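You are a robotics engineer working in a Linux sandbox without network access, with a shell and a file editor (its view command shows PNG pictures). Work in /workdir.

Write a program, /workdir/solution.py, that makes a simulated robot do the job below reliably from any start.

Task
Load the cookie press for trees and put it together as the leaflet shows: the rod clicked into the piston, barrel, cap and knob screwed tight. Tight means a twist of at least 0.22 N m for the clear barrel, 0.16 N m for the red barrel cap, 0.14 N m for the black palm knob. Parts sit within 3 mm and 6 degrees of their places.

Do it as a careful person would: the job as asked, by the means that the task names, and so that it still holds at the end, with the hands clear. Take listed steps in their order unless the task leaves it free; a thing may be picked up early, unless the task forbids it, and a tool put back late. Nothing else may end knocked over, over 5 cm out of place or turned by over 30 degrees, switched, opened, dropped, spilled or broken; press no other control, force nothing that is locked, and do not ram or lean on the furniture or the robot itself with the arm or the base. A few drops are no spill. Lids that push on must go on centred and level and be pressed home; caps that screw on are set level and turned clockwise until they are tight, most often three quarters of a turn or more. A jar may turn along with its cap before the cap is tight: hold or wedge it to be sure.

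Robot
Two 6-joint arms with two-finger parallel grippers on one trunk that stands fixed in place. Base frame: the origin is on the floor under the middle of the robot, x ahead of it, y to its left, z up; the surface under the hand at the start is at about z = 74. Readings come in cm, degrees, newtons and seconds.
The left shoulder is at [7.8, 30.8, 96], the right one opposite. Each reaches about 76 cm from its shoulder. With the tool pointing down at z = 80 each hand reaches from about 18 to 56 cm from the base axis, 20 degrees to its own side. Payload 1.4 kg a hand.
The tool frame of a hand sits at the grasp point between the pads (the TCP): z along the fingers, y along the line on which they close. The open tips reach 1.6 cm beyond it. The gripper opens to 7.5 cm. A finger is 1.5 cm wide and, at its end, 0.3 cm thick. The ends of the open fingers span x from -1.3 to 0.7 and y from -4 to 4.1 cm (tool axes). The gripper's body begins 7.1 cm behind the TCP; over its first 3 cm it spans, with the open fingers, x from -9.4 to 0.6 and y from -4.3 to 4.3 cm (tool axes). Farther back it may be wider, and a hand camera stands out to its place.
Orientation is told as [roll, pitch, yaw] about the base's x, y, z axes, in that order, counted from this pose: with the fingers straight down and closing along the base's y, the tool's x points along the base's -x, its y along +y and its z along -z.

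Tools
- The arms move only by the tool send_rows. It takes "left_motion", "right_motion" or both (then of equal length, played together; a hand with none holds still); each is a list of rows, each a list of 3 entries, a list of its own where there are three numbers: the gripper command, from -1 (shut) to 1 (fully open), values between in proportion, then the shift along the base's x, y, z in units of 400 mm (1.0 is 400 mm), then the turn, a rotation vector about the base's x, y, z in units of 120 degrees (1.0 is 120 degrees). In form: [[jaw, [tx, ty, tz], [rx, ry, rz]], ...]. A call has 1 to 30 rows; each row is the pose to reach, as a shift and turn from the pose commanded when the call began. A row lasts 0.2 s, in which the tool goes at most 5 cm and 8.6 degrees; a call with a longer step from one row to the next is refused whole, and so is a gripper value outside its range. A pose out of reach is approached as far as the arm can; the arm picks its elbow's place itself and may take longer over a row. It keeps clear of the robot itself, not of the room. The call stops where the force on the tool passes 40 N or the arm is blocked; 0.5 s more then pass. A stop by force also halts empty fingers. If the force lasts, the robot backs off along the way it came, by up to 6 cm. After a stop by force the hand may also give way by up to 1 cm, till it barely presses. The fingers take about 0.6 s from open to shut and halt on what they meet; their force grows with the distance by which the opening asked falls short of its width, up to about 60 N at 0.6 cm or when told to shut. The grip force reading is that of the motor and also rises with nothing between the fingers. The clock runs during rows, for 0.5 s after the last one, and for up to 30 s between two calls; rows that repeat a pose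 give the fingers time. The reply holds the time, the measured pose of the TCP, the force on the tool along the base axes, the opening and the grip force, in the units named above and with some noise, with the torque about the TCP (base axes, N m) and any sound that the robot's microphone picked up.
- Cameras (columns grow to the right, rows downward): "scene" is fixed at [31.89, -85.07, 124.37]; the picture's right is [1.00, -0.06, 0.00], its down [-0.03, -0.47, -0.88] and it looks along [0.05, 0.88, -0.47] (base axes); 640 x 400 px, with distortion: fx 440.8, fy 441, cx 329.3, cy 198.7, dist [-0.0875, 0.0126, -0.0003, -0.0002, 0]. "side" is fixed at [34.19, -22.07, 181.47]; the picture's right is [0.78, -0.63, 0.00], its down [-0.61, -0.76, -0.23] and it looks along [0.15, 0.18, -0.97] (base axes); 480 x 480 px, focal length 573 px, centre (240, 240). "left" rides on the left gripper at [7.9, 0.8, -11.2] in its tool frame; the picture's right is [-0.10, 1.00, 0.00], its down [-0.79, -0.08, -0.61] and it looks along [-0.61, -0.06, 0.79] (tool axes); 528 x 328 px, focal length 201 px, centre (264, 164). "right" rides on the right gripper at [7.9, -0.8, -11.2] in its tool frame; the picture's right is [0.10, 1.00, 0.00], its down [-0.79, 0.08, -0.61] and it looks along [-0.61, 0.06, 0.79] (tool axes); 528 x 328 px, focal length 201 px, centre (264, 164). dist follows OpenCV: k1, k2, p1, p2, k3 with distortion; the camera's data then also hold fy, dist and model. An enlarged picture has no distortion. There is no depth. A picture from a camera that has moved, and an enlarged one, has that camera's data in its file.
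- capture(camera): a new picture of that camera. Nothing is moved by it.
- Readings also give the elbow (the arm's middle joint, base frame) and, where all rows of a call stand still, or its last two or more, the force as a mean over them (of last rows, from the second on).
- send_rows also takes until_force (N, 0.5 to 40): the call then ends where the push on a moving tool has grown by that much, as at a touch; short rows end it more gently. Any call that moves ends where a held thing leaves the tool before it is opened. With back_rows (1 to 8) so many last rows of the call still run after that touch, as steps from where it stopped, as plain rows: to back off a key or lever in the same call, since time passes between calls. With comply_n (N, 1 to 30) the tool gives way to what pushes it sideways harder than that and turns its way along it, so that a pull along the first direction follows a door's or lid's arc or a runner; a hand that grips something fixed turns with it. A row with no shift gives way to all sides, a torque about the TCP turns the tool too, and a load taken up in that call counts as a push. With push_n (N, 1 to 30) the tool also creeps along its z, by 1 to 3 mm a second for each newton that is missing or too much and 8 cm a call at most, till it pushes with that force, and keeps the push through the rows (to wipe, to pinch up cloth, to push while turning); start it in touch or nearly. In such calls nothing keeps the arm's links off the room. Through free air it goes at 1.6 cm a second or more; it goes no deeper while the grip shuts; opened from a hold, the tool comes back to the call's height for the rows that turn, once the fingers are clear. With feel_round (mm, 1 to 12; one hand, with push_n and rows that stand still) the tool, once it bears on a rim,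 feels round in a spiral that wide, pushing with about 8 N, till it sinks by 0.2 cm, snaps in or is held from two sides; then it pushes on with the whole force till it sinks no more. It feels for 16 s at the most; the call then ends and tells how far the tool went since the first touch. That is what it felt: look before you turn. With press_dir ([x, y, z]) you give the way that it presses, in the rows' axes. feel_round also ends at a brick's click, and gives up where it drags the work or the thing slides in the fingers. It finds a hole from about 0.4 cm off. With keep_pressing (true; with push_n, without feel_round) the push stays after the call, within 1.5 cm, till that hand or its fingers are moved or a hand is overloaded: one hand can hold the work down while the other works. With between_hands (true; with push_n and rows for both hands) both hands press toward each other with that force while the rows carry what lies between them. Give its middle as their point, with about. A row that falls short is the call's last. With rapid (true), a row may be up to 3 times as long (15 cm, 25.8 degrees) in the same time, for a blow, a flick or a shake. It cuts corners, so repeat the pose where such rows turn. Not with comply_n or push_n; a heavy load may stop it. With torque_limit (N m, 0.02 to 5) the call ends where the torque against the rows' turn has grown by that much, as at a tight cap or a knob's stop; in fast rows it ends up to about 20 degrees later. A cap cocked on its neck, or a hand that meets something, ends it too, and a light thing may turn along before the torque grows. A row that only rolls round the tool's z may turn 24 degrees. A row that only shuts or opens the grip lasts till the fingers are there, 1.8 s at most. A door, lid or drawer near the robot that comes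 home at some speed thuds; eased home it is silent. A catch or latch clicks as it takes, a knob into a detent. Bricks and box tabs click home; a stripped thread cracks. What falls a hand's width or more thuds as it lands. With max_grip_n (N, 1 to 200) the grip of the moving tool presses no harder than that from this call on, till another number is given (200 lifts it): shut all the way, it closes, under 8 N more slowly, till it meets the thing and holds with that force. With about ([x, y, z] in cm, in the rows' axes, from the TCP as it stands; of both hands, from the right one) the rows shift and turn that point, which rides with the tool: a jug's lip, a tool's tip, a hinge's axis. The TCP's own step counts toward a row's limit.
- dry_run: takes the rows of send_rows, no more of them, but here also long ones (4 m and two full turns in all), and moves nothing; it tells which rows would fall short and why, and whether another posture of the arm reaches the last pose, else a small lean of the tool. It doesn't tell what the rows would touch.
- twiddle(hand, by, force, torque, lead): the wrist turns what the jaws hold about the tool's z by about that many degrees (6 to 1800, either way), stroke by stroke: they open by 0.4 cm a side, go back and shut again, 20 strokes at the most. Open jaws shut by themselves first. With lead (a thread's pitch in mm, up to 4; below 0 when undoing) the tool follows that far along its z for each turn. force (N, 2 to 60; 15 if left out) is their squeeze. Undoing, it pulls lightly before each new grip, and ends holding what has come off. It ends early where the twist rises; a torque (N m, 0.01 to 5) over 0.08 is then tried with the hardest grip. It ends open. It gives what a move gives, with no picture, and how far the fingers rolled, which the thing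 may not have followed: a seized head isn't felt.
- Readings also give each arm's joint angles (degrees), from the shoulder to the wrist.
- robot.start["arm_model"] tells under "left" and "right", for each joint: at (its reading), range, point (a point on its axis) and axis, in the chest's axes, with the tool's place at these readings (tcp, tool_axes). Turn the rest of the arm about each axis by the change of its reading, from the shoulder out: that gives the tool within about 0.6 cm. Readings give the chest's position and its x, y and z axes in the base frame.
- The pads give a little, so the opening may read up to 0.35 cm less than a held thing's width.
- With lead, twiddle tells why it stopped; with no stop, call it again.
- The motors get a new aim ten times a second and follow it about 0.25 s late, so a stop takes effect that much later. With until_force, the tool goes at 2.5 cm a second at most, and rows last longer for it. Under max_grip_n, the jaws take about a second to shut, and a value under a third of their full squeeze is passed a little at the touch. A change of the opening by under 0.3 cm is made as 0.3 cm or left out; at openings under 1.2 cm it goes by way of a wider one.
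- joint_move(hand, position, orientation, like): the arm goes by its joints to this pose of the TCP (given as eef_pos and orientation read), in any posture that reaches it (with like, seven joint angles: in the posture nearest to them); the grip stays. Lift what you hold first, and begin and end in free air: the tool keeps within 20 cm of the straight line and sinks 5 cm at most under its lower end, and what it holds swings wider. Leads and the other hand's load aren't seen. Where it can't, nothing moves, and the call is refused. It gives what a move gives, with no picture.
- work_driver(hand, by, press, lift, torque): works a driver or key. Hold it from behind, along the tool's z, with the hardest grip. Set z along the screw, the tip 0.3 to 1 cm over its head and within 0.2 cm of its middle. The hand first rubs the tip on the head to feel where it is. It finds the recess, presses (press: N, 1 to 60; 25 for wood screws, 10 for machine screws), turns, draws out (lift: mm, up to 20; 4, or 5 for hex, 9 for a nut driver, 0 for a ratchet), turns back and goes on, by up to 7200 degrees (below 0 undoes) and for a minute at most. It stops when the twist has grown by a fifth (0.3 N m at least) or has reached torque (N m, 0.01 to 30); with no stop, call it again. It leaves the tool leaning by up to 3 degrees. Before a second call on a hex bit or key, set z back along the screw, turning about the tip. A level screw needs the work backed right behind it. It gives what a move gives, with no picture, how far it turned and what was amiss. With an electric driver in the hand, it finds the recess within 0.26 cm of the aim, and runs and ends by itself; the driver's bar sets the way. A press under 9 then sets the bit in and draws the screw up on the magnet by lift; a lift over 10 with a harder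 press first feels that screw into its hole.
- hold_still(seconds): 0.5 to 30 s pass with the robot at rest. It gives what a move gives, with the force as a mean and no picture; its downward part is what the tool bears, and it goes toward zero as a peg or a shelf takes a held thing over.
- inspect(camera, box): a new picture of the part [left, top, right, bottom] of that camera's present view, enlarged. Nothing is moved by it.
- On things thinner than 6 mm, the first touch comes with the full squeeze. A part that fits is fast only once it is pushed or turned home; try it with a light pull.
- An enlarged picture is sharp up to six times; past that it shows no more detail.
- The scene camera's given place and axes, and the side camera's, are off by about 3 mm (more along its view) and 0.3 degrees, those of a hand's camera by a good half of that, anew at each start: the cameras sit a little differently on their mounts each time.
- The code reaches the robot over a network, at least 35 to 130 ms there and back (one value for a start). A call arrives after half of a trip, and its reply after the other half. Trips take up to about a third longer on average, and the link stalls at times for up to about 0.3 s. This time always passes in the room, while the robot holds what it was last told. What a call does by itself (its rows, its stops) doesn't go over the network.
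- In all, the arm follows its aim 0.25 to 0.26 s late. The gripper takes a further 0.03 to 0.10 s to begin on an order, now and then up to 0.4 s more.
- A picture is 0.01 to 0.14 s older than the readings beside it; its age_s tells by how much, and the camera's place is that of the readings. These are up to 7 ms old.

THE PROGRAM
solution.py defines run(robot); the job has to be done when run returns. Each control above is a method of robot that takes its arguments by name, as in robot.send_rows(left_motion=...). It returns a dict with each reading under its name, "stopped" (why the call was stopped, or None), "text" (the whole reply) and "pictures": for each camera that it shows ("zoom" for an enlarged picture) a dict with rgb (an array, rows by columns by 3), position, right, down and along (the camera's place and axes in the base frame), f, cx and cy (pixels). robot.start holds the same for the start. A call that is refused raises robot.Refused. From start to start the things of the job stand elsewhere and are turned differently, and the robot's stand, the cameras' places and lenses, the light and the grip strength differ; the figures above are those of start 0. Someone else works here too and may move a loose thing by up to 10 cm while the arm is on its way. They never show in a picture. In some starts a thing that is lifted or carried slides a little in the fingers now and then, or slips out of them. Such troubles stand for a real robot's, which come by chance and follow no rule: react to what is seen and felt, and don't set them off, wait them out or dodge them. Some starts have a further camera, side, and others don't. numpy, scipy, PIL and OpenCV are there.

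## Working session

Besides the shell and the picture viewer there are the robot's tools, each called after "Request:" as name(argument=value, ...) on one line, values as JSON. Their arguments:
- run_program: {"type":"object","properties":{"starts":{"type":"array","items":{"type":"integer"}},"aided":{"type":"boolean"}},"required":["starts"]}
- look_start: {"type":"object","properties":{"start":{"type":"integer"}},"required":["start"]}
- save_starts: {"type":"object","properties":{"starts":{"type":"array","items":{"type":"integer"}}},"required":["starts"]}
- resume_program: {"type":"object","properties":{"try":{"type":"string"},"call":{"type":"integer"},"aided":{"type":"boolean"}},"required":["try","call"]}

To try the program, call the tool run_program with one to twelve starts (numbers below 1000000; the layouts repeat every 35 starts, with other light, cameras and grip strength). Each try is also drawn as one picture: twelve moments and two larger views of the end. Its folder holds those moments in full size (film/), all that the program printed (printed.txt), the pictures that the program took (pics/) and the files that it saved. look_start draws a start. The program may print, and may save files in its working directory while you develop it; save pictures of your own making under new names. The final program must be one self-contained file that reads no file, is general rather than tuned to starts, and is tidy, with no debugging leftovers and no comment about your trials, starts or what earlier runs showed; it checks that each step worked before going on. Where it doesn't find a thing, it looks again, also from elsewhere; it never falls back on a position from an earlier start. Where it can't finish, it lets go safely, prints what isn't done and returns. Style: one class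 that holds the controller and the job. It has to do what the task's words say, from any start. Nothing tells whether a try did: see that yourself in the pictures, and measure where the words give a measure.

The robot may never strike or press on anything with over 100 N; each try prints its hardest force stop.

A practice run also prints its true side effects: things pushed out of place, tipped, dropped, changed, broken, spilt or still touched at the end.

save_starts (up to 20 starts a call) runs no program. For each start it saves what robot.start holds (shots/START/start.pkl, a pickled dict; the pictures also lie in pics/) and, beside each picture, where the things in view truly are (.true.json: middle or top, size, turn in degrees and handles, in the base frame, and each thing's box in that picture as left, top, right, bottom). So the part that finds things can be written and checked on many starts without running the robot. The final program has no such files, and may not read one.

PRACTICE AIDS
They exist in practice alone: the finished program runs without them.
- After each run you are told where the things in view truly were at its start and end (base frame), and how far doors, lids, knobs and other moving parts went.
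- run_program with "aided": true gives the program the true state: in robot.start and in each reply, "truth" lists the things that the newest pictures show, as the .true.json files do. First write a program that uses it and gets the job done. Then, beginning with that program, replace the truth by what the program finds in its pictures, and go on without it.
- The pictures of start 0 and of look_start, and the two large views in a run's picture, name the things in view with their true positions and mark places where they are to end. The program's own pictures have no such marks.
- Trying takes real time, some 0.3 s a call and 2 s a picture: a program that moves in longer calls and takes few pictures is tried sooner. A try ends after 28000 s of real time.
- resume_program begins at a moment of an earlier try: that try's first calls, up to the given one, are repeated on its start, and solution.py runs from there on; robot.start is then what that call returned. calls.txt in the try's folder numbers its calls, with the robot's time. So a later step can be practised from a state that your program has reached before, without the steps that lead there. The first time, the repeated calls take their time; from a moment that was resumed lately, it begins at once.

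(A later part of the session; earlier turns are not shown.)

Request:
run_program(starts=[3,7,9,16,21,24,29,13], aided=true)

```text
start 3: the program ran to its end; ended at 320 s after 279 calls; force stops 0; side effects: none; picture: runs/032_start3/film.png
truly, at the start (base frame, cm): foot ring middle [60.2, -13.3, 75.3], turned 75.0 degrees; green tree disc middle [39.3, 40.4, 76.3], turned -88.0 degrees; dough log middle [44.6, 35.1, 76.6], turned 61.0 degrees; white piston middle [51.7, 13.9, 75.1], turned -17.0 degrees; orange stop collar middle [50.3, -13.9, 75.2], turned -33.0 degrees; clear barrel middle [30.8, 39.7, 76.6], turned -46.0 degrees; steel rod middle [55.0, -2.0, 80.1], turned -90.0 degrees; red barrel cap middle [46.5, -35.0, 75.0], turned -44.0 degrees; black palm knob middle [39.8, 10.2, 75.4], turned 120.0 degrees; yellow star disc middle [39.0, 49.5, 76.3], turned -90.0 degrees; pink heart disc middle [34.3, 30.1, 74.7], turned -107.0 degrees; white coaster middle [53.5, 37.9, 74.3], turned -84.0 degrees
truly, at the end (base frame, cm): foot ring middle [29.4, -3.2, 75.3], turned 101.0 degrees; green tree disc middle [29.4, -3.3, 75.3], turned 143.0 degrees; dough log middle [44.6, 35.1, 76.6], turned 61.0 degrees; white piston middle [51.7, 13.9, 75.1], turned -17.0 degrees; orange stop collar middle [50.3, -13.9, 75.2], turned -33.0 degrees; clear barrel middle [28.7, 2.5, 76.5], turned 98.0 degrees; steel rod middle [55.0, -2.0, 80.1], turned -90.0 degrees; red barrel cap middle [46.5, -35.0, 75.0], turned -44.0 degrees; black palm knob middle [39.8, 10.2, 75.4], turned 120.0 degrees; pink heart disc middle [34.3, 30.1, 74.7], turned -107.0 degrees; yellow star disc middle [39.0, 49.5, 76.3], turned -90.0 degrees; white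 coaster middle [53.5, 37.9, 74.3], turned -84.0 degrees
Trouble with 'screw the barrel tight': the barrel is the wrong way up
Trouble with 'screw the barrel tight': the ring is not where it was
Trouble with 'screw the barrel tight': the barrel is the wrong way up
Trouble with 'screw the barrel tight': the barrel is not where it was
Trouble with 'screw the barrel tight': the barrel has been moved
Trouble with 'screw the barrel tight': the left hand shut to 5.5 cm instead of 5.05
Trouble with 'screw the barrel tight': the left hand shut to 5.5 cm instead of 5.05
Trouble with 'screw the barrel tight': the left hand shut to 5.54 cm instead of 5.05
Not done: screw the barrel tight; load the dough; put the piston in; click the rod into the piston; screw the cap tight; slide the collar on; screw the knob tight

start 7: the program ran to its end; ended at 499 s after 416 calls; force stops 2, the hardest at 43 N; side effects: none; picture: runs/032_start7/film.png
truly, at the start (base frame, cm): foot ring middle [32.4, -3.1, 75.3], turned -176.0 degrees; green tree disc middle [39.4, 35.6, 76.3], turned -88.0 degrees; dough log middle [66.4, 17.6, 77.8], turned 92.0 degrees; white piston middle [55.9, 14.6, 75.1], turned 139.0 degrees; orange stop collar middle [45.7, -11.2, 75.2], turned -46.0 degrees; clear barrel middle [35.3, 9.3, 76.6], turned 90.0 degrees; steel rod middle [55.0, -7.0, 80.1], turned -90.0 degrees; red barrel cap middle [53.8, 0.1, 75.0], turned 90.0 degrees; black palm knob middle [46.9, -27.9, 75.4], turned 167.0 degrees; yellow star disc middle [39.0, 44.5, 76.3], turned -90.0 degrees; pink heart disc middle [39.0, 27.5, 76.3], turned -90.0 degrees; white coaster middle [54.0, 40.0, 74.3], turned -90.0 degrees
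truly, at the end (base frame, cm): foot ring middle [31.8, -9.6, 75.3], turned 135.0 degrees; green tree disc middle [31.9, -9.6, 75.3], turned 132.0 degrees; dough log middle [66.4, 17.6, 77.8], turned 92.0 degrees; white piston middle [55.9, 14.6, 75.1], turned 139.0 degrees; orange stop collar middle [45.7, -11.2, 75.2], turned -46.0 degrees; clear barrel middle [31.8, -9.6, 80.5], turned 53.0 degrees; steel rod middle [55.0, -7.0, 80.1], turned -90.0 degrees; red barrel cap middle [53.8, 0.1, 75.0], turned 90.0 degrees; black palm knob middle [46.9, -27.9, 75.4], turned 167.0 degrees; yellow star disc middle [39.0, 44.5, 76.3], turned -90.0 degrees; pink heart disc middle [39.0, 27.5, 76.3], turned -90.0 degrees; white coaster middle [54.0, 40.0, 74.3], turned -90.0 degrees
Trouble with 'screw the barrel tight': the barrel has been moved
Trouble with 'screw the barrel tight': the barrel does not get tight
Trouble with 'screw the barrel tight': the barrel has been moved
Trouble with 'screw the barrel tight': the barrel has been moved
Trouble with 'screw the barrel tight': the barrel has been moved
Trouble with 'screw the barrel tight': the barrel has been moved
Trouble with 'screw the barrel tight': the barrel has been moved
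Trouble with 'screw the barrel tight': the barrel has been moved
Not done: screw the barrel tight; load the dough; put the piston in; click the rod into the piston; screw the cap tight; slide the collar on; screw the knob tight

start 9: the program ran to its end; ended at 1074 s after 786 calls; force stops 0; side effects: none; picture: runs/032_start9/film.png
truly, at the start (base frame, cm): foot ring middle [35.1, 4.6, 75.3], turned -171.0 degrees; green tree disc middle [44.0, 21.0, 76.3], turned -90.0 degrees; dough log middle [70.0, 20.9, 77.8], turned -11.0 degrees; white piston middle [38.4, -10.1, 75.1], turned 49.0 degrees; orange stop collar middle [52.3, -22.9, 75.2], turned 105.0 degrees; clear barrel middle [56.0, -4.7, 76.6], turned -80.0 degrees; steel rod middle [60.0, -22.0, 80.1], turned -90.0 degrees; red barrel cap middle [60.2, -35.8, 75.0], turned -54.0 degrees; black palm knob middle [42.9, -52.1, 75.4], turned 81.0 degrees; pink heart disc middle [44.0, 12.5, 76.3], turned -90.0 degrees; yellow star disc middle [44.0, 29.5, 76.3], turned -90.0 degrees; white coaster middle [59.0, 25.0, 74.3], turned -90.0 degrees
truly, at the end (base frame, cm): foot ring middle [35.7, 1.2, 75.3], turned 102.0 degrees; green tree disc middle [35.7, 1.1, 75.3], turned 151.0 degrees; dough log middle [35.8, 1.0, 79.3], turned -93.0 degrees; white piston middle [35.8, 1.1, 84.2], turned 11.0 degrees; orange stop collar middle [35.8, 1.1, 87.6], turned 144.0 degrees; clear barrel middle [35.7, 1.2, 80.5], turned 116.0 degrees; steel rod middle [35.8, 1.1, 89.4], turned -113.0 degrees; red barrel cap middle [35.7, 1.2, 85.4], turned -47.0 degrees; black palm knob middle [35.8, 1.1, 95.2], turned 153.0 degrees; yellow star disc middle [44.0, 29.5, 76.3], turned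 -90.0 degrees; pink heart disc middle [44.0, 12.5, 76.3], turned -90.0 degrees
Trouble with 'lay the tree disc into the ring': the left hand shut to 0.0 cm instead of 5.0
The cookie press is ready.

start 16: the program ran to its end; ended at 953 s after 752 calls; force stops 0; side effects: none; picture: runs/032_start16/film.png
truly, at the start (base frame, cm): foot ring middle [51.0, 14.8, 75.3], turned 49.0 degrees; green tree disc middle [34.0, 21.0, 76.3], turned -90.0 degrees; dough log middle [42.1, 9.9, 77.8], turned -158.0 degrees; white piston middle [39.8, -28.4, 75.1], turned -42.0 degrees; orange stop collar middle [32.1, -46.3, 75.2], turned -155.0 degrees; clear barrel middle [36.1, -5.9, 76.6], turned -68.0 degrees; steel rod middle [50.0, -22.0, 80.1], turned -90.0 degrees; red barrel cap middle [46.7, -11.0, 75.0], turned 43.0 degrees; black palm knob middle [34.6, -18.1, 75.4], turned -128.0 degrees; pink heart disc middle [34.0, 12.5, 76.3], turned -90.0 degrees; yellow star disc middle [34.0, 29.5, 76.3], turned -90.0 degrees; white coaster middle [49.0, 25.0, 74.3], turned -90.0 degrees; leaflet middle [67.8, 8.6, 87.3], turned -92.0 degrees
truly, at the end (base frame, cm): foot ring middle [28.6, -0.9, 75.3], turned -111.0 degrees; green tree disc middle [28.6, -1.0, 75.3], turned 60.0 degrees; dough log middle [28.6, -1.0, 79.3], turned 86.0 degrees; white piston middle [28.6, -1.0, 84.2], turned -46.0 degrees; orange stop collar middle [28.6, -1.0, 87.6], turned -79.0 degrees; clear barrel middle [28.6, -0.9, 80.5], turned 34.0 degrees; steel rod middle [28.6, -1.0, 89.4], turned -163.0 degrees; red barrel cap middle [28.6, -0.9, 85.4], turned 37.0 degrees; black palm knob middle [28.5, -1.0, 95.2], turned -114.0 degrees; yellow star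 disc middle [34.0, 29.5, 76.3], turned -90.0 degrees; pink heart disc middle [34.0, 12.5, 76.3], turned -90.0 degrees; white coaster middle [49.0, 25.0, 74.3], turned -90.0 degrees
Trouble with 'stand the foot ring up': the ring slipped out of the left hand
Trouble with 'screw the barrel tight': the barrel is the wrong way up
Trouble with 'screw the cap tight': the cap has been moved
The cookie press is ready.

start 21: the program ran to its end; ended at 1015 s after 784 calls; force stops 0; side effects: none; picture: runs/032_start21/film.png
truly, at the start (base frame, cm): foot ring middle [34.8, -23.4, 75.3], turned -135.0 degrees; green tree disc middle [63.5, 22.3, 76.3], turned -136.0 degrees; dough log middle [68.2, 2.0, 77.8], turned -30.0 degrees; white piston middle [32.8, -3.2, 75.1], turned 156.0 degrees; orange stop collar middle [40.9, 8.7, 75.2], turned 6.0 degrees; clear barrel middle [54.4, 24.9, 76.6], turned -97.0 degrees; steel rod middle [44.6, -19.1, 80.1], turned -135.0 degrees; red barrel cap middle [54.6, 6.8, 75.0], turned -54.0 degrees; black palm knob middle [51.2, -22.7, 75.4], turned 42.0 degrees; leaflet middle [66.3, -33.2, 87.3], turned -139.0 degrees; pink heart disc middle [57.6, 16.6, 76.3], turned -135.0 degrees
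truly, at the end (base frame, cm): foot ring middle [33.1, 5.7, 75.3], turned -137.0 degrees; green tree disc middle [33.1, 5.7, 75.3], turned 102.0 degrees; dough log middle [33.1, 5.5, 79.3], turned -65.0 degrees; white piston middle [33.1, 5.7, 84.2], turned 102.0 degrees; orange stop collar middle [33.1, 5.7, 87.6], turned 77.0 degrees; clear barrel middle [33.1, 5.7, 80.5], turned -20.0 degrees; steel rod middle [33.1, 5.7, 89.4], turned -151.0 degrees; red barrel cap middle [33.1, 5.7, 85.4], turned -108.0 degrees; black palm knob middle [33.1, 5.7, 95.2], turned 67.0 degrees
Trouble with 'screw the barrel tight': the barrel is the wrong way up
The cookie press is ready.

start 24: the program ran to its end; ended at 75 s after 61 calls; force stops 0; side effects: none; picture: runs/032_start24/film.png
truly, at the start (base frame, cm): foot ring middle [31.8, -9.8, 75.3], turned 78.0 degrees; green tree disc middle [29.0, 25.5, 76.3], turned -90.0 degrees; dough log middle [51.9, 1.7, 77.8], turned -115.0 degrees; white piston middle [30.4, 7.7, 75.1], turned -3.0 degrees; orange stop collar middle [19.5, -22.2, 75.2], turned -90.0 degrees; clear barrel middle [22.3, -4.1, 76.6], turned -109.0 degrees; steel rod middle [45.0, -17.0, 80.1], turned -90.0 degrees; red barrel cap middle [31.6, -24.1, 75.0], turned -51.0 degrees; black palm knob middle [44.4, 4.0, 75.4], turned -169.0 degrees; yellow star disc middle [29.0, 34.5, 76.3], turned -90.0 degrees; white coaster middle [44.0, 30.0, 74.3], turned -90.0 degrees; pink heart disc middle [29.0, 17.5, 76.3], turned -90.0 degrees; leaflet middle [73.6, -6.2, 87.3], turned -88.0 degrees
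truly, at the end (base frame, cm): foot ring middle [31.8, -9.8, 75.3], turned 78.0 degrees; green tree disc middle [29.0, 25.5, 76.3], turned -90.0 degrees; dough log middle [51.9, 1.7, 77.8], turned -115.0 degrees; white piston middle [30.4, 7.7, 75.1], turned -3.0 degrees; orange stop collar middle [19.5, -22.2, 75.2], turned -90.0 degrees; clear barrel middle [22.3, -4.1, 76.6], turned -109.0 degrees; steel rod middle [45.0, -17.0, 80.1], turned -90.0 degrees; red barrel cap middle [31.6, -24.1, 75.0], turned -51.0 degrees; black palm knob middle [44.4, 4.0, 75.4], turned -169.0 degrees; yellow star disc middle [29.0, 34.5, 76.3], turned -90.0 degrees; pink heart disc middle [29.0, 17.5, 76.3], turned -90.0 degrees; white coaster middle [44.0, 30.0, 74.3], turned -90.0 degrees
Trouble with 'stand the foot ring up': the left arm was stopped on its way
Trouble with 'stand the foot ring up': the left arm was stopped on its way
Trouble with 'stand the foot ring up': the left arm was stopped on its way
Trouble with 'stand the foot ring up': the left arm was stopped on its way
Trouble with 'stand the foot ring up': the left arm was stopped on its way
Trouble with 'stand the foot ring up': the left arm was stopped on its way
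Trouble with 'stand the foot ring up': the left arm was stopped on its way
Trouble with 'stand the foot ring up': the left arm was stopped on its way
Not done: stand the foot ring up; lay the tree disc into the ring; screw the barrel tight; load the dough; put the piston in; click the rod into the piston; screw the cap tight; slide the collar on; screw the knob tight

start 29: the program ran to its end; ended at 1059 s after 932 calls; force stops 1, the hardest at 40 N; side effects: none; picture: runs/032_start29/film.png
truly, at the start (base frame, cm): foot ring middle [46.3, -0.7, 75.3], turned 20.0 degrees; green tree disc middle [34.0, 21.0, 76.3], turned -90.0 degrees; dough log middle [49.5, 11.9, 77.8], turned 78.0 degrees; white piston middle [49.3, -26.8, 75.1], turned 81.0 degrees; orange stop collar middle [31.9, -28.5, 75.2], turned -35.0 degrees; clear barrel middle [37.8, -5.7, 76.6], turned 86.0 degrees; steel rod middle [50.0, -22.0, 80.1], turned -90.0 degrees; red barrel cap middle [26.0, -47.4, 75.0], turned -155.0 degrees; black palm knob middle [35.3, -40.9, 75.4], turned -167.0 degrees; yellow star disc middle [34.0, 29.5, 76.3], turned -90.0 degrees; white coaster middle [49.0, 25.0, 74.3], turned -90.0 degrees; pink heart disc middle [34.0, 12.5, 76.3], turned -90.0 degrees
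truly, at the end (base frame, cm): foot ring middle [28.2, -17.2, 75.3], turned 19.0 degrees; green tree disc middle [28.2, -17.3, 75.3], turned 129.0 degrees; dough log middle [28.4, -17.1, 79.3], turned -6.0 degrees; white piston middle [28.3, -17.2, 84.2], turned -178.0 degrees; orange stop collar middle [28.3, -17.2, 87.6], turned -9.0 degrees; clear barrel middle [28.2, -17.2, 80.5], turned 142.0 degrees; steel rod middle [28.3, -17.2, 89.4], turned -100.0 degrees; red barrel cap middle [28.2, -17.2, 85.4], turned 12.0 degrees; black palm knob middle [28.3, -17.2, 95.9], turned -118.0 degrees; yellow star disc middle [34.0, 29.5, 76.3], turned -90.0 degrees; pink heart disc middle [33.8, 12.1, 76.3], turned -90.0 degrees; white coaster middle [49.0, 25.0, 74.3], turned -90.0 degrees
Trouble with 'screw the barrel tight': the ring is not where it was
Trouble with 'screw the cap tight': the cap is not where it was
Trouble with 'screw the cap tight': the cap is not where it was
Trouble with 'screw the cap tight': the cap is not where it was
Trouble with 'screw the cap tight': the cap is not where it was
Trouble with 'screw the cap tight': the cap is not where it was
Trouble with 'screw the cap tight': the cap is not where it was
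Trouble with 'screw the knob tight': no hand has room to turn the knob
Trouble with 'screw the knob tight': no hand has room to turn the knob
Trouble with 'screw the knob tight': no hand has room to turn the knob
Trouble with 'screw the knob tight': no hand has room to turn the knob
Trouble with 'screw the knob tight': no hand has room to turn the knob
Trouble with 'screw the knob tight': no hand has room to turn the knob
Trouble with 'screw the knob tight': no hand has room to turn the knob
Trouble with 'screw the knob tight': no hand has room to turn the knob
Not done: screw the knob tight

start 13: the program ran to its end; ended at 861 s after 644 calls; force stops 0; side effects: none; picture: runs/032_start13/film.png
truly, at the start (base frame, cm): foot ring middle [39.6, -7.9, 75.3], turned 87.0 degrees; green tree disc middle [34.0, 20.5, 76.3], turned -87.0 degrees; dough log middle [63.2, 22.4, 77.8], turned -72.0 degrees; white piston middle [27.9, 2.6, 75.1], turned -22.0 degrees; orange stop collar middle [30.3, -38.7, 75.2], turned 109.0 degrees; clear barrel middle [50.2, 7.5, 76.6], turned -179.0 degrees; steel rod middle [50.0, -22.0, 80.1], turned -90.0 degrees; red barrel cap middle [46.4, -29.7, 75.0], turned -117.0 degrees; black palm knob middle [52.8, -14.3, 75.4], turned 23.0 degrees; pink heart disc middle [34.0, 12.5, 76.3], turned -90.0 degrees; yellow star disc middle [34.0, 29.5, 76.3], turned -90.0 degrees; white coaster middle [49.0, 25.0, 74.3], turned -90.0 degrees
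truly, at the end (base frame, cm): foot ring middle [28.8, -8.6, 75.3], turned 33.0 degrees; green tree disc middle [28.7, -8.6, 75.3], turned 138.0 degrees; dough log middle [28.6, -8.6, 79.3], turned -168.0 degrees; white piston middle [28.8, -8.5, 84.2], turned -84.0 degrees; orange stop collar middle [28.7, -8.5, 87.6], turned 179.0 degrees; clear barrel middle [28.8, -8.6, 80.5], turned -32.0 degrees; steel rod middle [28.8, -8.5, 89.4], turned -108.0 degrees; red barrel cap middle [28.8, -8.6, 85.4], turned -177.0 degrees; black palm knob middle [28.8, -8.5, 95.2], turned 35.0 degrees; yellow star disc middle [34.0, 29.5, 76.3], turned -90.0 degrees; pink heart disc middle [34.0, 12.5, 76.3], turned -90.0 degrees; white coaster middle [49.0, 25.0, 74.3], turned -90.0 degrees
The cookie press is ready.
```

```bash
cd /workdir && ./ev 032 "" 200 16 | grep -v STALE
```

```text
== 032_start13
FORGET barrel lose
ENDS h 2.10 barrel c[28.49 -8.99 81.2 ] tilt 1.5 true [29.0, -8.7, 81.1] tilt 1 yaw 45.0
ENDS h 2.07 barrel c[28.69 -8.89 81.18] tilt 0.2 true [29.1, -8.8, 81.1] tilt 0 yaw 45.0
ENDS h 1.99 barrel c[28.63 -8.83 81.11] tilt 0.2 true [29.0, -8.8, 81.0] tilt 0 yaw 165.0
END t861 calls 644
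== 032_start16
FORGET ring lose
TROUBLE the ring slipped out of the left hand | mind_load:1059 < play:1028 < play:112 < follow:1073 < glide:1081 < shift:1084 < lift:1454 < take:1447 < take:95 < fetch:1551 < fetch:117 < place_ring:18
FORGET ring lose
ENDS h 1.50 barrel c[28.76  2.83 80.6 ] tilt 1.2 true [29.0, 3.0, 80.5] tilt 178 yaw -115.0
TROUBLE the barrel is the wrong way up | mind_ends:1818 < mind_ends:106 < set_on_thread:1826 < screw_on:1860
FORGET knob lose
SHORT []
ENDS h 2.03 barrel c[28.28  1.98 81.1 ] tilt 0.6 true [28.5, 2.2, 81.1] tilt 1 yaw -141.0
SHORT []
ENDS h 2.16 barrel c[28.31  1.98 81.23] tilt 0.3 true [28.8, 2.2, 81.1] tilt 1 yaw -142.0
ENDS h 2.04 barrel c[28.52  1.9  81.11] tilt 0.3 true [29.0, 2.2, 81.0] tilt 0 yaw -22.0
FORGET knob lose
FORGET collar lose
FORGET cap lose
== 032_start21
SHORT []
ENDS h 1.49 barrel c[31.91  5.29 80.54] tilt 1.3 true [31.7, 5.0, 80.5] tilt 179 yaw 165.0
TROUBLE the barrel is the wrong way up | mind_ends:1818 < mind_ends:106 < set_on_thread:1826 < screw_on:1860
ENDS h 2.02 barrel c[31.75  5.6  81.1 ] tilt 1.0 true [31.6, 5.3, 81.1] tilt 1 yaw 72.0
ENDS h 2.06 barrel c[31.77  5.48 81.12] tilt 0.6 true [31.7, 5.2, 81.1] tilt 0 yaw 72.0
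ENDS h 1.96 barrel c[32.03  5.61 81.03] tilt 0.5 true [31.9, 5.3, 81.0] tilt 1 yaw -159.0
FORGET coaster lose
END t1014 calls 784
== 032_start24
FORGET ring lose
SHORT []
TROUBLE the left arm was stopped on its way | travel:1184 < take:1431 < take:95 < fetch:1551 < fetch:117 < place_ring:1899
SHORT []
TROUBLE the left arm was stopped on its way | travel:1184 < take:1431 < take:95 < fetch:1551 < fetch:117 < place_ring:1899
SHORT []
TROUBLE the left arm was stopped on its way | travel:1184 < take:1431 < take:95 < fetch:1551 < fetch:117 < place_ring:1899
SHORT []
TROUBLE the left arm was stopped on its way | travel:1184 < take:1431 < take:95 < fetch:1551 < fetch:117 < place_ring:1899
SHORT []
TROUBLE the left arm was stopped on its way | travel:1184 < take:1431 < take:95 < fetch:1551 < fetch:117 < place_ring:1899
SHORT []
TROUBLE the left arm was stopped on its way | travel:1184 < take:1431 < take:95 < fetch:1551 < fetch:117 < place_ring:1899
SHORT []
TROUBLE the left arm was stopped on its way | travel:1184 < take:1431 < take:95 < fetch:1551 < fetch:117 < place_ring:1899
SHORT []
== 032_start29
FORGET disc lose
FORGET ring lose
TROUBLE the ring is not where it was | check:1401 < insert:1627 < set_on_thread:1821 < screw_on:1860
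ENDS h 2.09 barrel c[29.35  2.63 81.13] tilt 0.9 true [29.8, 2.8, 81.1] tilt 1 yaw -97.0
ENDS h 2.14 barrel c[29.35  2.81 81.18] tilt 1.1 true [29.9, 2.8, 81.1] tilt 0 yaw -97.0
ENDS h 2.03 barrel c[29.5   2.33 81.07] tilt 0.7 true [29.9, 2.2, 81.0] tilt 0 yaw 23.0
SHORT ['stops so far: 1, the hardest at 40 N', 'stopped in row 4 (left hand): the force on the tool passed its limit at 40 N (the readings are from after the stop); the commanded pose is now the measu
SHORT ['stops so far: 1, the hardest at 40 N']
FORGET ring lose
TROUBLE the cap is not where it was | check:1401 < swivel:1770 < regrip:1776 < regrip:97 < screw_down:1839 < screw_on:1874
FORGET ring lose
TROUBLE the cap is not where it was | check:1401 < swivel:1770 < regrip:1776 < regrip:97 < screw_down:1839 < screw_on:1874
FORGET ring lose
== 032_start3
ENDS h 1.46 barrel c[30.82 -2.96 80.54] tilt 0.5 true [31.3, -3.0, 80.5] tilt 180 yaw 127.0
TROUBLE the barrel is the wrong way up | mind_ends:1818 < mind_ends:106 < set_on_thread:1826 < screw_on:1860
FORGET ring lose
TROUBLE the ring is not where it was | check:1401 < insert:1627 < set_on_thread:1821 < screw_on:1860
ENDS h -0.94 barrel c[ 24.82 -16.63  79.27] tilt 4.3 true [25.2, -16.7, 79.2] tilt 4 yaw 104.0
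TROUBLE the barrel is the wrong way up | mind_ends:1818 < mind_ends:106 < set_on_thread:1826 < screw_on:1860
FORGET barrel lose
TROUBLE the barrel is not where it was | check:1401 < set_down:1497 < set_down:104 < put_aside:1534 < fetch:1543 < fetch:117 < insert:1625 < set_on_thread:1821 < screw_on:1860
FORGET ring lose
FORGET barrel lose
TROUBLE the barrel has been moved | take:1434 < take:95 < fetch:1551 < fetch:117 < insert:1625 < set_on_thread:1821 < screw_on:1860
TROUBLE the left hand shut to 5.5 cm instead of 5.05 | clasp:1417 < take:1445 < take:95 < fetch:1551 < fetch:117 < insert:1625 < set_on_thread:1821 < screw_on:1860
FORGET ring lose
TROUBLE the left hand shut to 5.54 cm instead of 5.05 | clasp:1417 < take:1445 < take:95 < fetch:1551 < fetch:117 < insert:1625 < set_on_thread:1821 < screw_on:1860
== 032_start7
FORGET barrel lose
TROUBLE the barrel has been moved | take:1434 < take:95 < fetch:1551 < fetch:117 < insert:1625 < set_on_thread:1821 < screw_on:1860
FORGET barrel lose
ENDS h 2.25 barrel c[32.18 -5.7  81.31] tilt 0.4 true [31.6, -6.2, 81.1] tilt 0 yaw 105.0
ENDS h 2.13 barrel c[32.08 -6.08 81.19] tilt 0.2 true [31.7, -6.2, 81.1] tilt 0 yaw 105.0
ENDS h 1.97 barrel c[32.07 -6.12 81.05] tilt 0.2 true [31.6, -6.2, 81.0] tilt 0 yaw -128.0
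SHORT ['stops so far: 1', 'stopped in row 4 (left hand): the arm was blocked; the commanded pose is now the measured one']
SHORT ['stops so far: 2', 'stopped in row 3 (left hand): the arm was blocked; the commanded pose is now the measured one']
SHORT ['stops so far: 3, the hardest at 41 N', 'stopped in row 3 (left hand): the force on the tool passed its limit at 41 N (the readings are from after the stop); the commanded pose is now the measu
SHORT ['stops so far: 4, the hardest at 41 N', 'stopped in row 5 (left hand): the arm was blocked; the commanded pose is now the measured one']
SHORT ['stops so far: 4, the hardest at 41 N']
SHORT ['stops so far: 5, the hardest at 41 N', 'stopped in row 3 (left hand): the arm was blocked; the commanded pose is now the measured one']
== 032_start9
FORGET rod lose
TROUBLE the left hand shut to 0.0 cm instead of 5.0 | clasp:1417 < take:1445 < take:95 < fetch:1551 < fetch:117 < insert:1625 < drop_in:1651
ENDS h 1.99 barrel c[34.88  2.02 81.07] tilt 0.7 true [35.1, 2.1, 81.1] tilt 0 yaw -149.0
ENDS h 2.10 barrel c[34.85  2.04 81.18] tilt 0.4 true [35.1, 2.1, 81.1] tilt 0 yaw -149.0
ENDS h 1.96 barrel c[34.91  2.07 81.03] tilt 0.3 true [35.2, 2.2, 81.0] tilt 0 yaw -21.0
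```

```bash
cd /workdir && ./lg runs/032_start24 1 220 | grep -v "^  @" | head -40
```

```text
CHECKPOINT 0 call 0
STEP 0 look over the table t0 wall 0
#1 t2 send l n5 j1.00 d[-3.17 -3.09  7.95]  p [26.37, 38.11, 106.34] F [0.1, -1.7, -1.4] T [0.03, -0.01, 0.05] w 7.5 g 0.0  
#2 t4 send r n7 j1.00 d[ -7.66 -17.8   10.06]  p [26.34, -38.07, 106.37] F [1.9, -1.2, 0.7] T [0.05, -0.01, 0.06] w 7.5 g 0.1  
#14 t18 send l n6 j1.00 d[  0.79 -12.16  -6.08]  p [27.06, 25.73, 100.38] F [0.7, 0.6, 1.6] T [-0.06, 0.03, -0.04] w 7.5 g 0.0  
FORGET ring lose
#21 t24 send l n6 j1.00 d[ 9.15 -1.7   5.18]  p [36.01, 24.14, 105.36] F [3.8, -0.7, 2.4] T [0.05, 0.05, -0.01] w 7.5 g 0.0  
#23 t27 send l n6 j1.00 d[-9.97 13.8   0.21]  p [26.3, 37.99, 105.69] F [-1.0, 0.5, -0.5] T [-0.02, -0.04, -0.03] w 7.5 g 0.1  
#24 t29 send r n6 j1.00 d[ 0.92 12.11 -6.02]  p [27.17, -26.03, 100.32] F [0.6, 0.2, 0.7] T [0.04, 0.0, 0.05] w 7.5 g 0.0  
#26 t32 send r n6 j1.00 d[9.04 2.59 5.99]  p [36.11, -23.57, 106.13] F [-3.7, -0.8, -3.2] T [0.01, -0.06, -0.04] w 7.5 g 0.0  
#28 t35 send r n6 j1.00 d[-10.04 -14.16  -0.19]  p [26.34, -37.6, 106.1] F [-1.3, 0.1, -1.0] T [-0.04, -0.05, -0.01] w 7.5 g 0.0  
CHECKPOINT 1 call 28
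STEP 1 stand the foot ring up t35 wall 1
FETCH ring
TAKE ring left merit 4.1 tool z [ 0.29 -0.32 -0.9 ]
#29 t36 send l n2 j1.00 d[0. 0. 0.]  p [26.29, 38.03, 105.67] F [-0.4, -0.1, 0.4] T [0.03, -0.01, 0.01] w 7.5 g 0.1  
#30 t40 send l n19 j1.00 d[ -1.14  -1.75 -25.15]  p [26.5, 37.33, 83.25] F [0.9, 2.7, -0.3] T [-0.02, 0.0, -0.04] w 7.5 g 0.1  {'left hand out of reach, approached as far as the arm can': "row 16 (row 16: the arm would m
SHORT []
TROUBLE the left arm was stopped on its way | travel:1184 < take:1431 < take:95 < fetch:1551 < fetch:117 < place_ring:1899
#31 t41 send l n2 j1.00 d[0. 0. 0.]  p [26.48, 37.36, 83.22] F [0.6, 0.1, 0.1] T [0.0, 0.02, -0.02] w 7.5 g 0.0  
#32 t42 send r n2 j1.00 d[0. 0. 0.]  p [26.33, -37.59, 106.1] F [1.0, -0.5, 0.5] T [0.02, 0.0, -0.02] w 7.5 g 0.0  
FETCH ring
TAKE ring left merit 4.1 tool z [ 0.29 -0.32 -0.9 ]
#33 t44 send l n2 j1.00 d[0. 0. 0.]  p [26.48, 37.35, 83.22] F [-0.4, -0.3, 0.0] T [-0.04, 0.03, 0.0] w 7.5 g 0.0  
#34 t44 send l n5 j1.00 d[-1.33 -1.07 -2.7 ]  p [26.48, 37.35, 83.21] F [0.0, 0.1, 0.7] T [-0.01, 0.02, -0.02] w 7.5 g 0.1  {'left hand out of reach, approached as far as the arm can': "row 1 (row 1: the arm would meet t
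SHORT []
TROUBLE the left arm was stopped on its way | travel:1184 < take:1431 < take:95 < fetch:1551 < fetch:117 < place_ring:1899
#35 t45 send l n2 j1.00 d[0. 0. 0.]  p [26.48, 37.35, 83.21] F [-0.2, 0.4, 1.2] T [-0.04, 0.05, -0.06] w 7.5 g 0.1  
#36 t46 send r n2 j1.00 d[0. 0. 0.]  p [26.32, -37.59, 106.11] F [0.3, 0.1, -0.1] T [-0.04, -0.02, -0.01] w 7.5 g 0.0  
FETCH ring
TAKE ring left merit 4.1 tool z [ 0.29 -0.32 -0.9 ]
#37 t48 send l n2 j1.00 d[0. 0. 0.]  p [26.47, 37.35, 83.21] F [0.7, 0.5, -0.1] T [-0.01, -0.03, 0.01] w 7.5 g 0.1  
#38 t48 send l n5 j1.00 d[-1.32 -1.07 -2.69]  p [26.47, 37.35, 83.21] F [0.0, -0.3, 0.4] T [0.0, 0.01, 0.0] w 7.5 g 0.1  {'left hand out of reach, approached as far as the arm can': "row 1 (row 1: the arm would meet the 
SHORT []
TROUBLE the left arm was stopped on its way | travel:1184 < take:1431 < take:95 < fetch:1551 < fetch:117 < place_ring:1899
#39 t50 send l n2 j1.00 d[0. 0. 0.]  p [26.47, 37.35, 83.21] F [-0.1, 0.0, 0.8] T [-0.05, 0.01, 0.0] w 7.5 g 0.0  
#40 t50 send r n2 j1.00 d[0. 0. 0.]  p [26.32, -37.59, 106.11] F [-0.8, -0.1, 0.9] T [0.0, 0.01, 0.01] w 7.5 g 0.1  
FETCH ring
TAKE ring left merit 4.1 tool z [ 0.29 -0.32 -0.9 ]
#41 t52 send l n2 j1.00 d[0. 0. 0.]  p [26.47, 37.34, 83.21] F [1.0, 0.1, 0.2] T [-0.03, -0.01, -0.02] w 7.5 g 0.0  
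```

```bash
cd /workdir && grep "  @" runs/032_start24/log.txt | cut -c1-200 | head -70; grep -m2 "out of reach" runs/032_start24/log.txt | cut -c150-700; ls runs/032_start24 runs/032_start24/pics | head -60
```

```text
  @4 scene leaflet sup 0.99 sur 8 m0.9 sh0.9 d[ 1.45 -3.99  0.  ] r[ 0.23 -0.21  6.85] leaflet c[71.41 -6.03 87.3 ] tilt 60.1 true [73.6, -6.2, 87.3] tilt 0 yaw -88.0 0.10s
  @5 scene coaster sup 0.97 sur 3 m1.0 sh1.0 d[-0.3  -0.94  0.07] r[ 0.01 -0.   -0.  ] coaster c[43.72 30.07 74.35] tilt 0.0 true [44.0, 30.0, 74.3] tilt 0 yaw -90.0 0.06s
  @6 scene cap sup 0.89 sur 4 m0.7 sh1.0 d[ 0.37  0.74 -0.01] r[ 0.12 -0.12  0.3 ] cap c[ 31.36 -24.28  75.05] tilt 0.1 true [31.6, -24.1, 75.0] tilt 0 yaw -51.0 0.08s
  @7 scene dough sup 0.89 sur 5 m1.0 sh1.0 d[-0.35  1.44  0.05] r[-0.01 -0.04 -0.93] dough c[51.65  1.47 77.8 ] tilt 0.0 true [51.9, 1.7, 77.8] tilt 0 yaw -115.0 0.09s
  @8 scene holder sup 0.83 sur 4 m1.0 sh1.0 d[-0.27 -0.06 -0.11] r[ 0.33 -0.    1.58] holder c[ 44.73 -17.15  75.49] tilt 0.1 0.08s
  @9 scene piston sup 0.88 sur 4 m0.8 sh1.0 d[-0.82  0.46  0.02] r[0.16 0.1  2.58] piston c[30.19  7.46 75.1 ] tilt 0.1 true [30.4, 7.7, 75.1] tilt 0 yaw -3.0 0.08s
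  @10 scene knob sup 0.77 sur 7 m0.7 sh1.0 d[-0.83  1.75  0.  ] r[-0.02 -0.    0.03] knob c[44.17  3.74 75.45] tilt 0.0 true [44.4, 4.0, 75.4] tilt 0 yaw -169.0 0.08s
  @11 scene ring sup 0.66 sur 4 m1.0 sh1.0 d[-0.36  1.41 -1.01] r[-18.67 -17.1    0.21] ring c[25.27 36.8  74.19] tilt 25.3 true [31.8, -9.8, 75.3] tilt 0 yaw 78.0 0.07s
  @12 scene barrel sup 0.75 sur 6 m1.0 sh1.0 d[ 0.86  0.2  -0.01] r[ 0.24 -0.09 10.34] barrel c[22.05 -4.43 76.58] tilt 89.9 true [22.3, -4.1, 76.6] tilt 90 yaw -109.0 0.10s
  @13 scene rod sup 0.87 sur 0 m1.0 sh0.8 d[ 0.07 -0.19 -0.01] r[ 0.01  0.01 -0.  ] rod c[ 44.81 -17.36  80.09] tilt 0.0 true [45.0, -17.0, 80.1] tilt 0 yaw -90.0 0.09s
  @15 left  barrel sup 0.87 sur 4 m1.0 sh1.0 d[-2.06  0.69 -0.85] r[-0.06  2.08 -1.65] barrel c[22.12 -4.31 76.57] tilt 89.9 true [22.3, -4.1, 76.6] tilt 90 yaw -109.0 0.10s
  @15 left  cap sup 0.83 sur 2 m1.0 sh1.0 d[-0.01 -0.02 -0.28] r[ 0.46  0.66 -0.39] cap c[ 31.47 -24.24  75.05] tilt 0.1 true [31.6, -24.1, 75.0] tilt 0 yaw -51.0 0.07s
  @15 left  holder sup 0.89 sur 2 m1.0 sh1.0 d[ 0.04 -0.1   0.11] r[ 0.15 -0.34 -0.09] holder c[ 44.88 -17.21  75.5 ] tilt 0.1 0.03s
  @15 left  piston sup 0.81 sur 2 m1.0 sh1.0 d[0.1  0.06 0.1 ] r[ 0.15  0.07 -0.23] piston c[30.4   7.45 75.1 ] tilt 0.1 true [30.4, 7.7, 75.1] tilt 0 yaw -3.0 0.03s
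  @15 left  coaster sup 0.96 sur 1 m1.0 sh0.8 d[-0.02  0.09  0.2 ] r[ 0.19 -0.15 -0.07] coaster c[43.98 29.86 74.35] tilt 0.1 true [44.0, 30.0, 74.3] tilt 0 yaw -90.0 0.06s
  @15 left  rod sup 0.82 sur 6 m1.0 sh0.8 d[-0.01  0.13 -0.11] r[-0.    0.35  0.32] rod c[ 45.01 -17.3   80.06] tilt 0.1 true [45.0, -17.0, 80.1] tilt 0 yaw -90.0 0.03s
  @15 left  ring sup 0.31 sur 4 m1.0 sh1.0 REJECT d[ 0.63 -1.89  0.72] r[-0.08 -0.15  0.1 ] ring c[25.62 36.78 74.21] tilt 25.3 true [31.8, -9.8, 75.3] tilt 0 yaw 78.0 0.08s
  @16 left  ring sup 0.14 sur 4 m1.0 sh1.0 REJECT d[ 0.74 -2.03  0.88] r[ 0.17  0.06 -0.04] ring c[25.62 36.78 74.21] tilt 25.3 true [31.8, -9.8, 75.3] tilt 0 yaw 78.0 0.09s
  @17 left  disc sup 0.79 sur 2 m1.0 sh1.0 d[0.01 0.43 0.02] r[ 0.02 -0.12 -0.01] disc c[29.01 25.41 76.35] tilt 0.1 true [29.0, 25.5, 76.3] tilt 0 yaw -90.0 0.09s
  @18 left  star sup 0.70 sur 1 m1.0 sh1.0 d[0.03 0.38 0.03] r[0.04 0.06 0.02] star c[29.05 34.38 76.35] tilt 0.0 true [29.0, 34.5, 76.3] tilt 0 yaw -90.0 0.08s
  @19 left  heart sup 0.70 sur 1 m1.0 sh1.0 d[0.02 0.38 0.02] r[0.01 0.04 0.01] heart c[29.03 17.37 76.35] tilt 0.0 true [29.0, 17.5, 76.3] tilt 0 yaw -90.0 0.09s
  @20 left  rack sup 0.85 sur 0 m0.7 sh1.0 d[ 0.12  0.03 -0.02] r[-0.04  0.02 -0.16] rack c[29.14 25.44 74.3 ] tilt 0.0 0.08s
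  @22 left  knob sup 0.93 sur 0 m1.0 sh1.0 d[-0.09  0.19 -0.15] r[ 0.18  0.1  -0.  ] knob c[44.42  3.69 75.45] tilt 0.0 true [44.4, 4.0, 75.4] tilt 0 yaw -169.0 0.07s
  @22 left  holder sup 0.94 sur 3 m1.0 sh1.0 d[ 0.1  -0.11  0.13] r[-0.22  0.11  0.22] holder c[ 44.99 -17.28  75.52] tilt 0.1 0.03s
  @22 left  dough sup 0.87 sur 1 m1.0 sh1.0 d[-0.03  0.06 -0.02] r[-0.05  0.01 -0.05] dough c[51.92  1.44 77.8 ] tilt 0.1 true [51.9, 1.7, 77.8] tilt 0 yaw -115.0 0.03s
  @22 left  leaflet sup 0.99 sur 4 m0.9 sh0.8 d[-0.06 -0.24  0.04] r[-0.09 -0.03 -0.24] leaflet c[71.67 -6.37 87.32] tilt 60.0 true [73.6, -6.2, 87.3] tilt 0 yaw -88.0 0.03s
  @22 left  rod sup 0.86 sur 1 m1.0 sh0.8 d[ 0.01  0.04 -0.04] r[ 0.   -0.01 -0.12] rod c[ 45.04 -17.29  80.05] tilt 0.1 true [45.0, -17.0, 80.1] tilt 0 yaw -90.0 0.03s
  @22 left  cap sup 0.82 sur 2 m1.0 sh0.4 d[-0.01 -0.05  0.07] r[-0.04  0.06  0.15] cap c[ 31.52 -24.35  75.07] tilt 0.1 true [31.6, -24.1, 75.0] tilt 0 yaw -51.0 0.04s
  @25 right holder sup 0.94 sur 0 m1.0 sh0.9 d[-0.39  1.23  0.01] r[1.51 0.36 0.28] holder c[ 44.98 -17.26  75.52] tilt 0.1 0.07s
  @25 right heart sup 0.88 sur 1 m1.0 sh1.0 d[-0.56 -0.26 -0.58] r[-0.45 -0.43  1.28] heart c[28.97 17.35 76.35] tilt 0.0 true [29.0, 17.5, 76.3] tilt 0 yaw -90.0 0.07s
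  @25 right barrel sup 0.86 sur 1 m1.0 sh1.0 d[-0.05  0.05  0.09] r[-0.03  0.05  0.06] barrel c[22.2  -4.34 76.57] tilt 90.0 true [22.3, -4.1, 76.6] tilt 90 yaw -109.0 0.03s
  @25 right cap sup 0.87 sur 0 m1.0 sh1.0 d[ 0.01 -0.    0.04] r[-0.03  0.01  0.01] cap c[ 31.5  -24.3   75.08] tilt 0.1 true [31.6, -24.1, 75.0] tilt 0 yaw -51.0 0.06s
  @25 right disc sup 0.83 sur 3 m1.0 sh1.0 d[ 0.01  0.03 -0.11] r[-0.29  0.03 -0.1 ] disc c[28.96 25.43 76.34] tilt 0.1 true [29.0, 25.5, 76.3] tilt 0 yaw -90.0 0.03s
  @25 right coaster sup 0.85 sur 3 m1.0 sh1.0 d[-0.04  0.06  0.11] r[ 0.1  -0.31 -0.11] coaster c[43.94 29.9  74.37] tilt 0.1 true [44.0, 30.0, 74.3] tilt 0 yaw -90.0 0.06s
  @25 right piston sup 0.77 sur 1 m1.0 sh1.0 d[-0.03  0.03  0.02] r[ 0.    0.01 -0.04] piston c[30.35  7.52 75.12] tilt 0.1 true [30.4, 7.7, 75.1] tilt 0 yaw -3.0 0.03s
  @25 right knob sup 0.87 sur 3 m1.0 sh0.7 d[ 0.04 -0.05 -0.04] r[ 0.06  0.09 -0.09] knob c[44.36  3.79 75.42] tilt 0.0 true [44.4, 4.0, 75.4] tilt 0 yaw -169.0 0.02s
  @25 right rod sup 0.81 sur 4 m1.0 sh0.8 d[0.   0.03 0.01] r[-0.05 -0.    2.39] rod c[ 44.96 -17.22  80.04] tilt 0.1 true [45.0, -17.0, 80.1] tilt 0 yaw -90.0 0.03s
  @27 right holder sup 0.96 sur 1 m1.0 sh1.0 d[-0.29 -0.21 -0.12] r[-0.2   0.25 -0.07] holder c[ 44.92 -17.24  75.52] tilt 0.2 0.08s
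  @27 right knob sup 0.89 sur 1 m1.0 sh1.0 d[-0.01  0.03 -0.03] r[ 0.   -0.02  0.05] knob c[44.37  3.81 75.42] tilt 0.0 true [44.4, 4.0, 75.4] tilt 0 yaw -169.0 0.03s
  @27 right dough sup 0.87 sur 0 m1.0 sh1.0 d[-0.01  0.01  0.05] r[-0.01 -0.06 -0.  ] dough c[51.84  1.52 77.79] tilt 0.1 true [51.9, 1.7, 77.8] tilt 0 yaw -115.0 0.03s
  @27 right coaster sup 0.85 sur 0 m1.0 sh1.0 d[0.03 0.02 0.03] r[ 0.04 -0.08  0.04] coaster c[43.97 29.94 74.37] tilt 0.1 true [44.0, 30.0, 74.3] tilt 0 yaw -90.0 0.06s
  @27 right leaflet sup 0.97 sur 4 m0.9 sh0.7 d[-0.11 -0.15  0.03] r[ 0.    0.08 -0.03] leaflet c[71.56 -6.42 87.32] tilt 60.0 true [73.6, -6.2, 87.3] tilt 0 yaw -88.0 0.02s
  @27 right rod sup 0.68 sur 2 m1.0 sh0.8 d[ 0.01 -0.03 -0.01] r[-0.1  -0.08  0.24] rod c[ 44.94 -17.23  80.04] tilt 0.1 true [45.0, -17.0, 80.1] tilt 0 yaw -90.0 0.03s
ch, approached as far as the arm can': "row 16 (row 16: the arm would meet the robot's body; short by 0.5 cm and 3.0 degrees)"}
 approached as far as the arm can': "row 1 (row 1: the arm would meet the robot's body; short by 0.5 cm and 3.0 degrees)"}
runs/032_start24:
calls.txt
ck_0.pkl
ck_1.pkl
ck_2.pkl
film
film.png
log.txt
ov
pics
printed.txt
solution.py

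runs/032_start24/pics:
000_left.json
000_left.png
000_right.json
000_right.png
000_scene.json
000_scene.png
000_side.json
000_side.png
003_scene.json
003_scene.png
004_zoom.json
004_zoom.png
005_zoom.json
005_zoom.png
006_zoom.json
006_zoom.png
007_zoom.json
007_zoom.png
009_zoom.json
009_zoom.png
010_zoom.json
010_zoom.png
011_zoom.json
011_zoom.png
012_zoom.json
012_zoom.png
013_zoom.json
013_zoom.png
015_zoom.json
015_zoom.png
017_left.json
017_left.png
018_zoom.json
018_zoom.png
019_zoom.json
019_zoom.png
020_zoom.json
020_zoom.png
021_zoom.json
021_zoom.png
023_zoom.json
023_zoom.png
025_left.json
025_left.png
029_right.json
029_right.png
```

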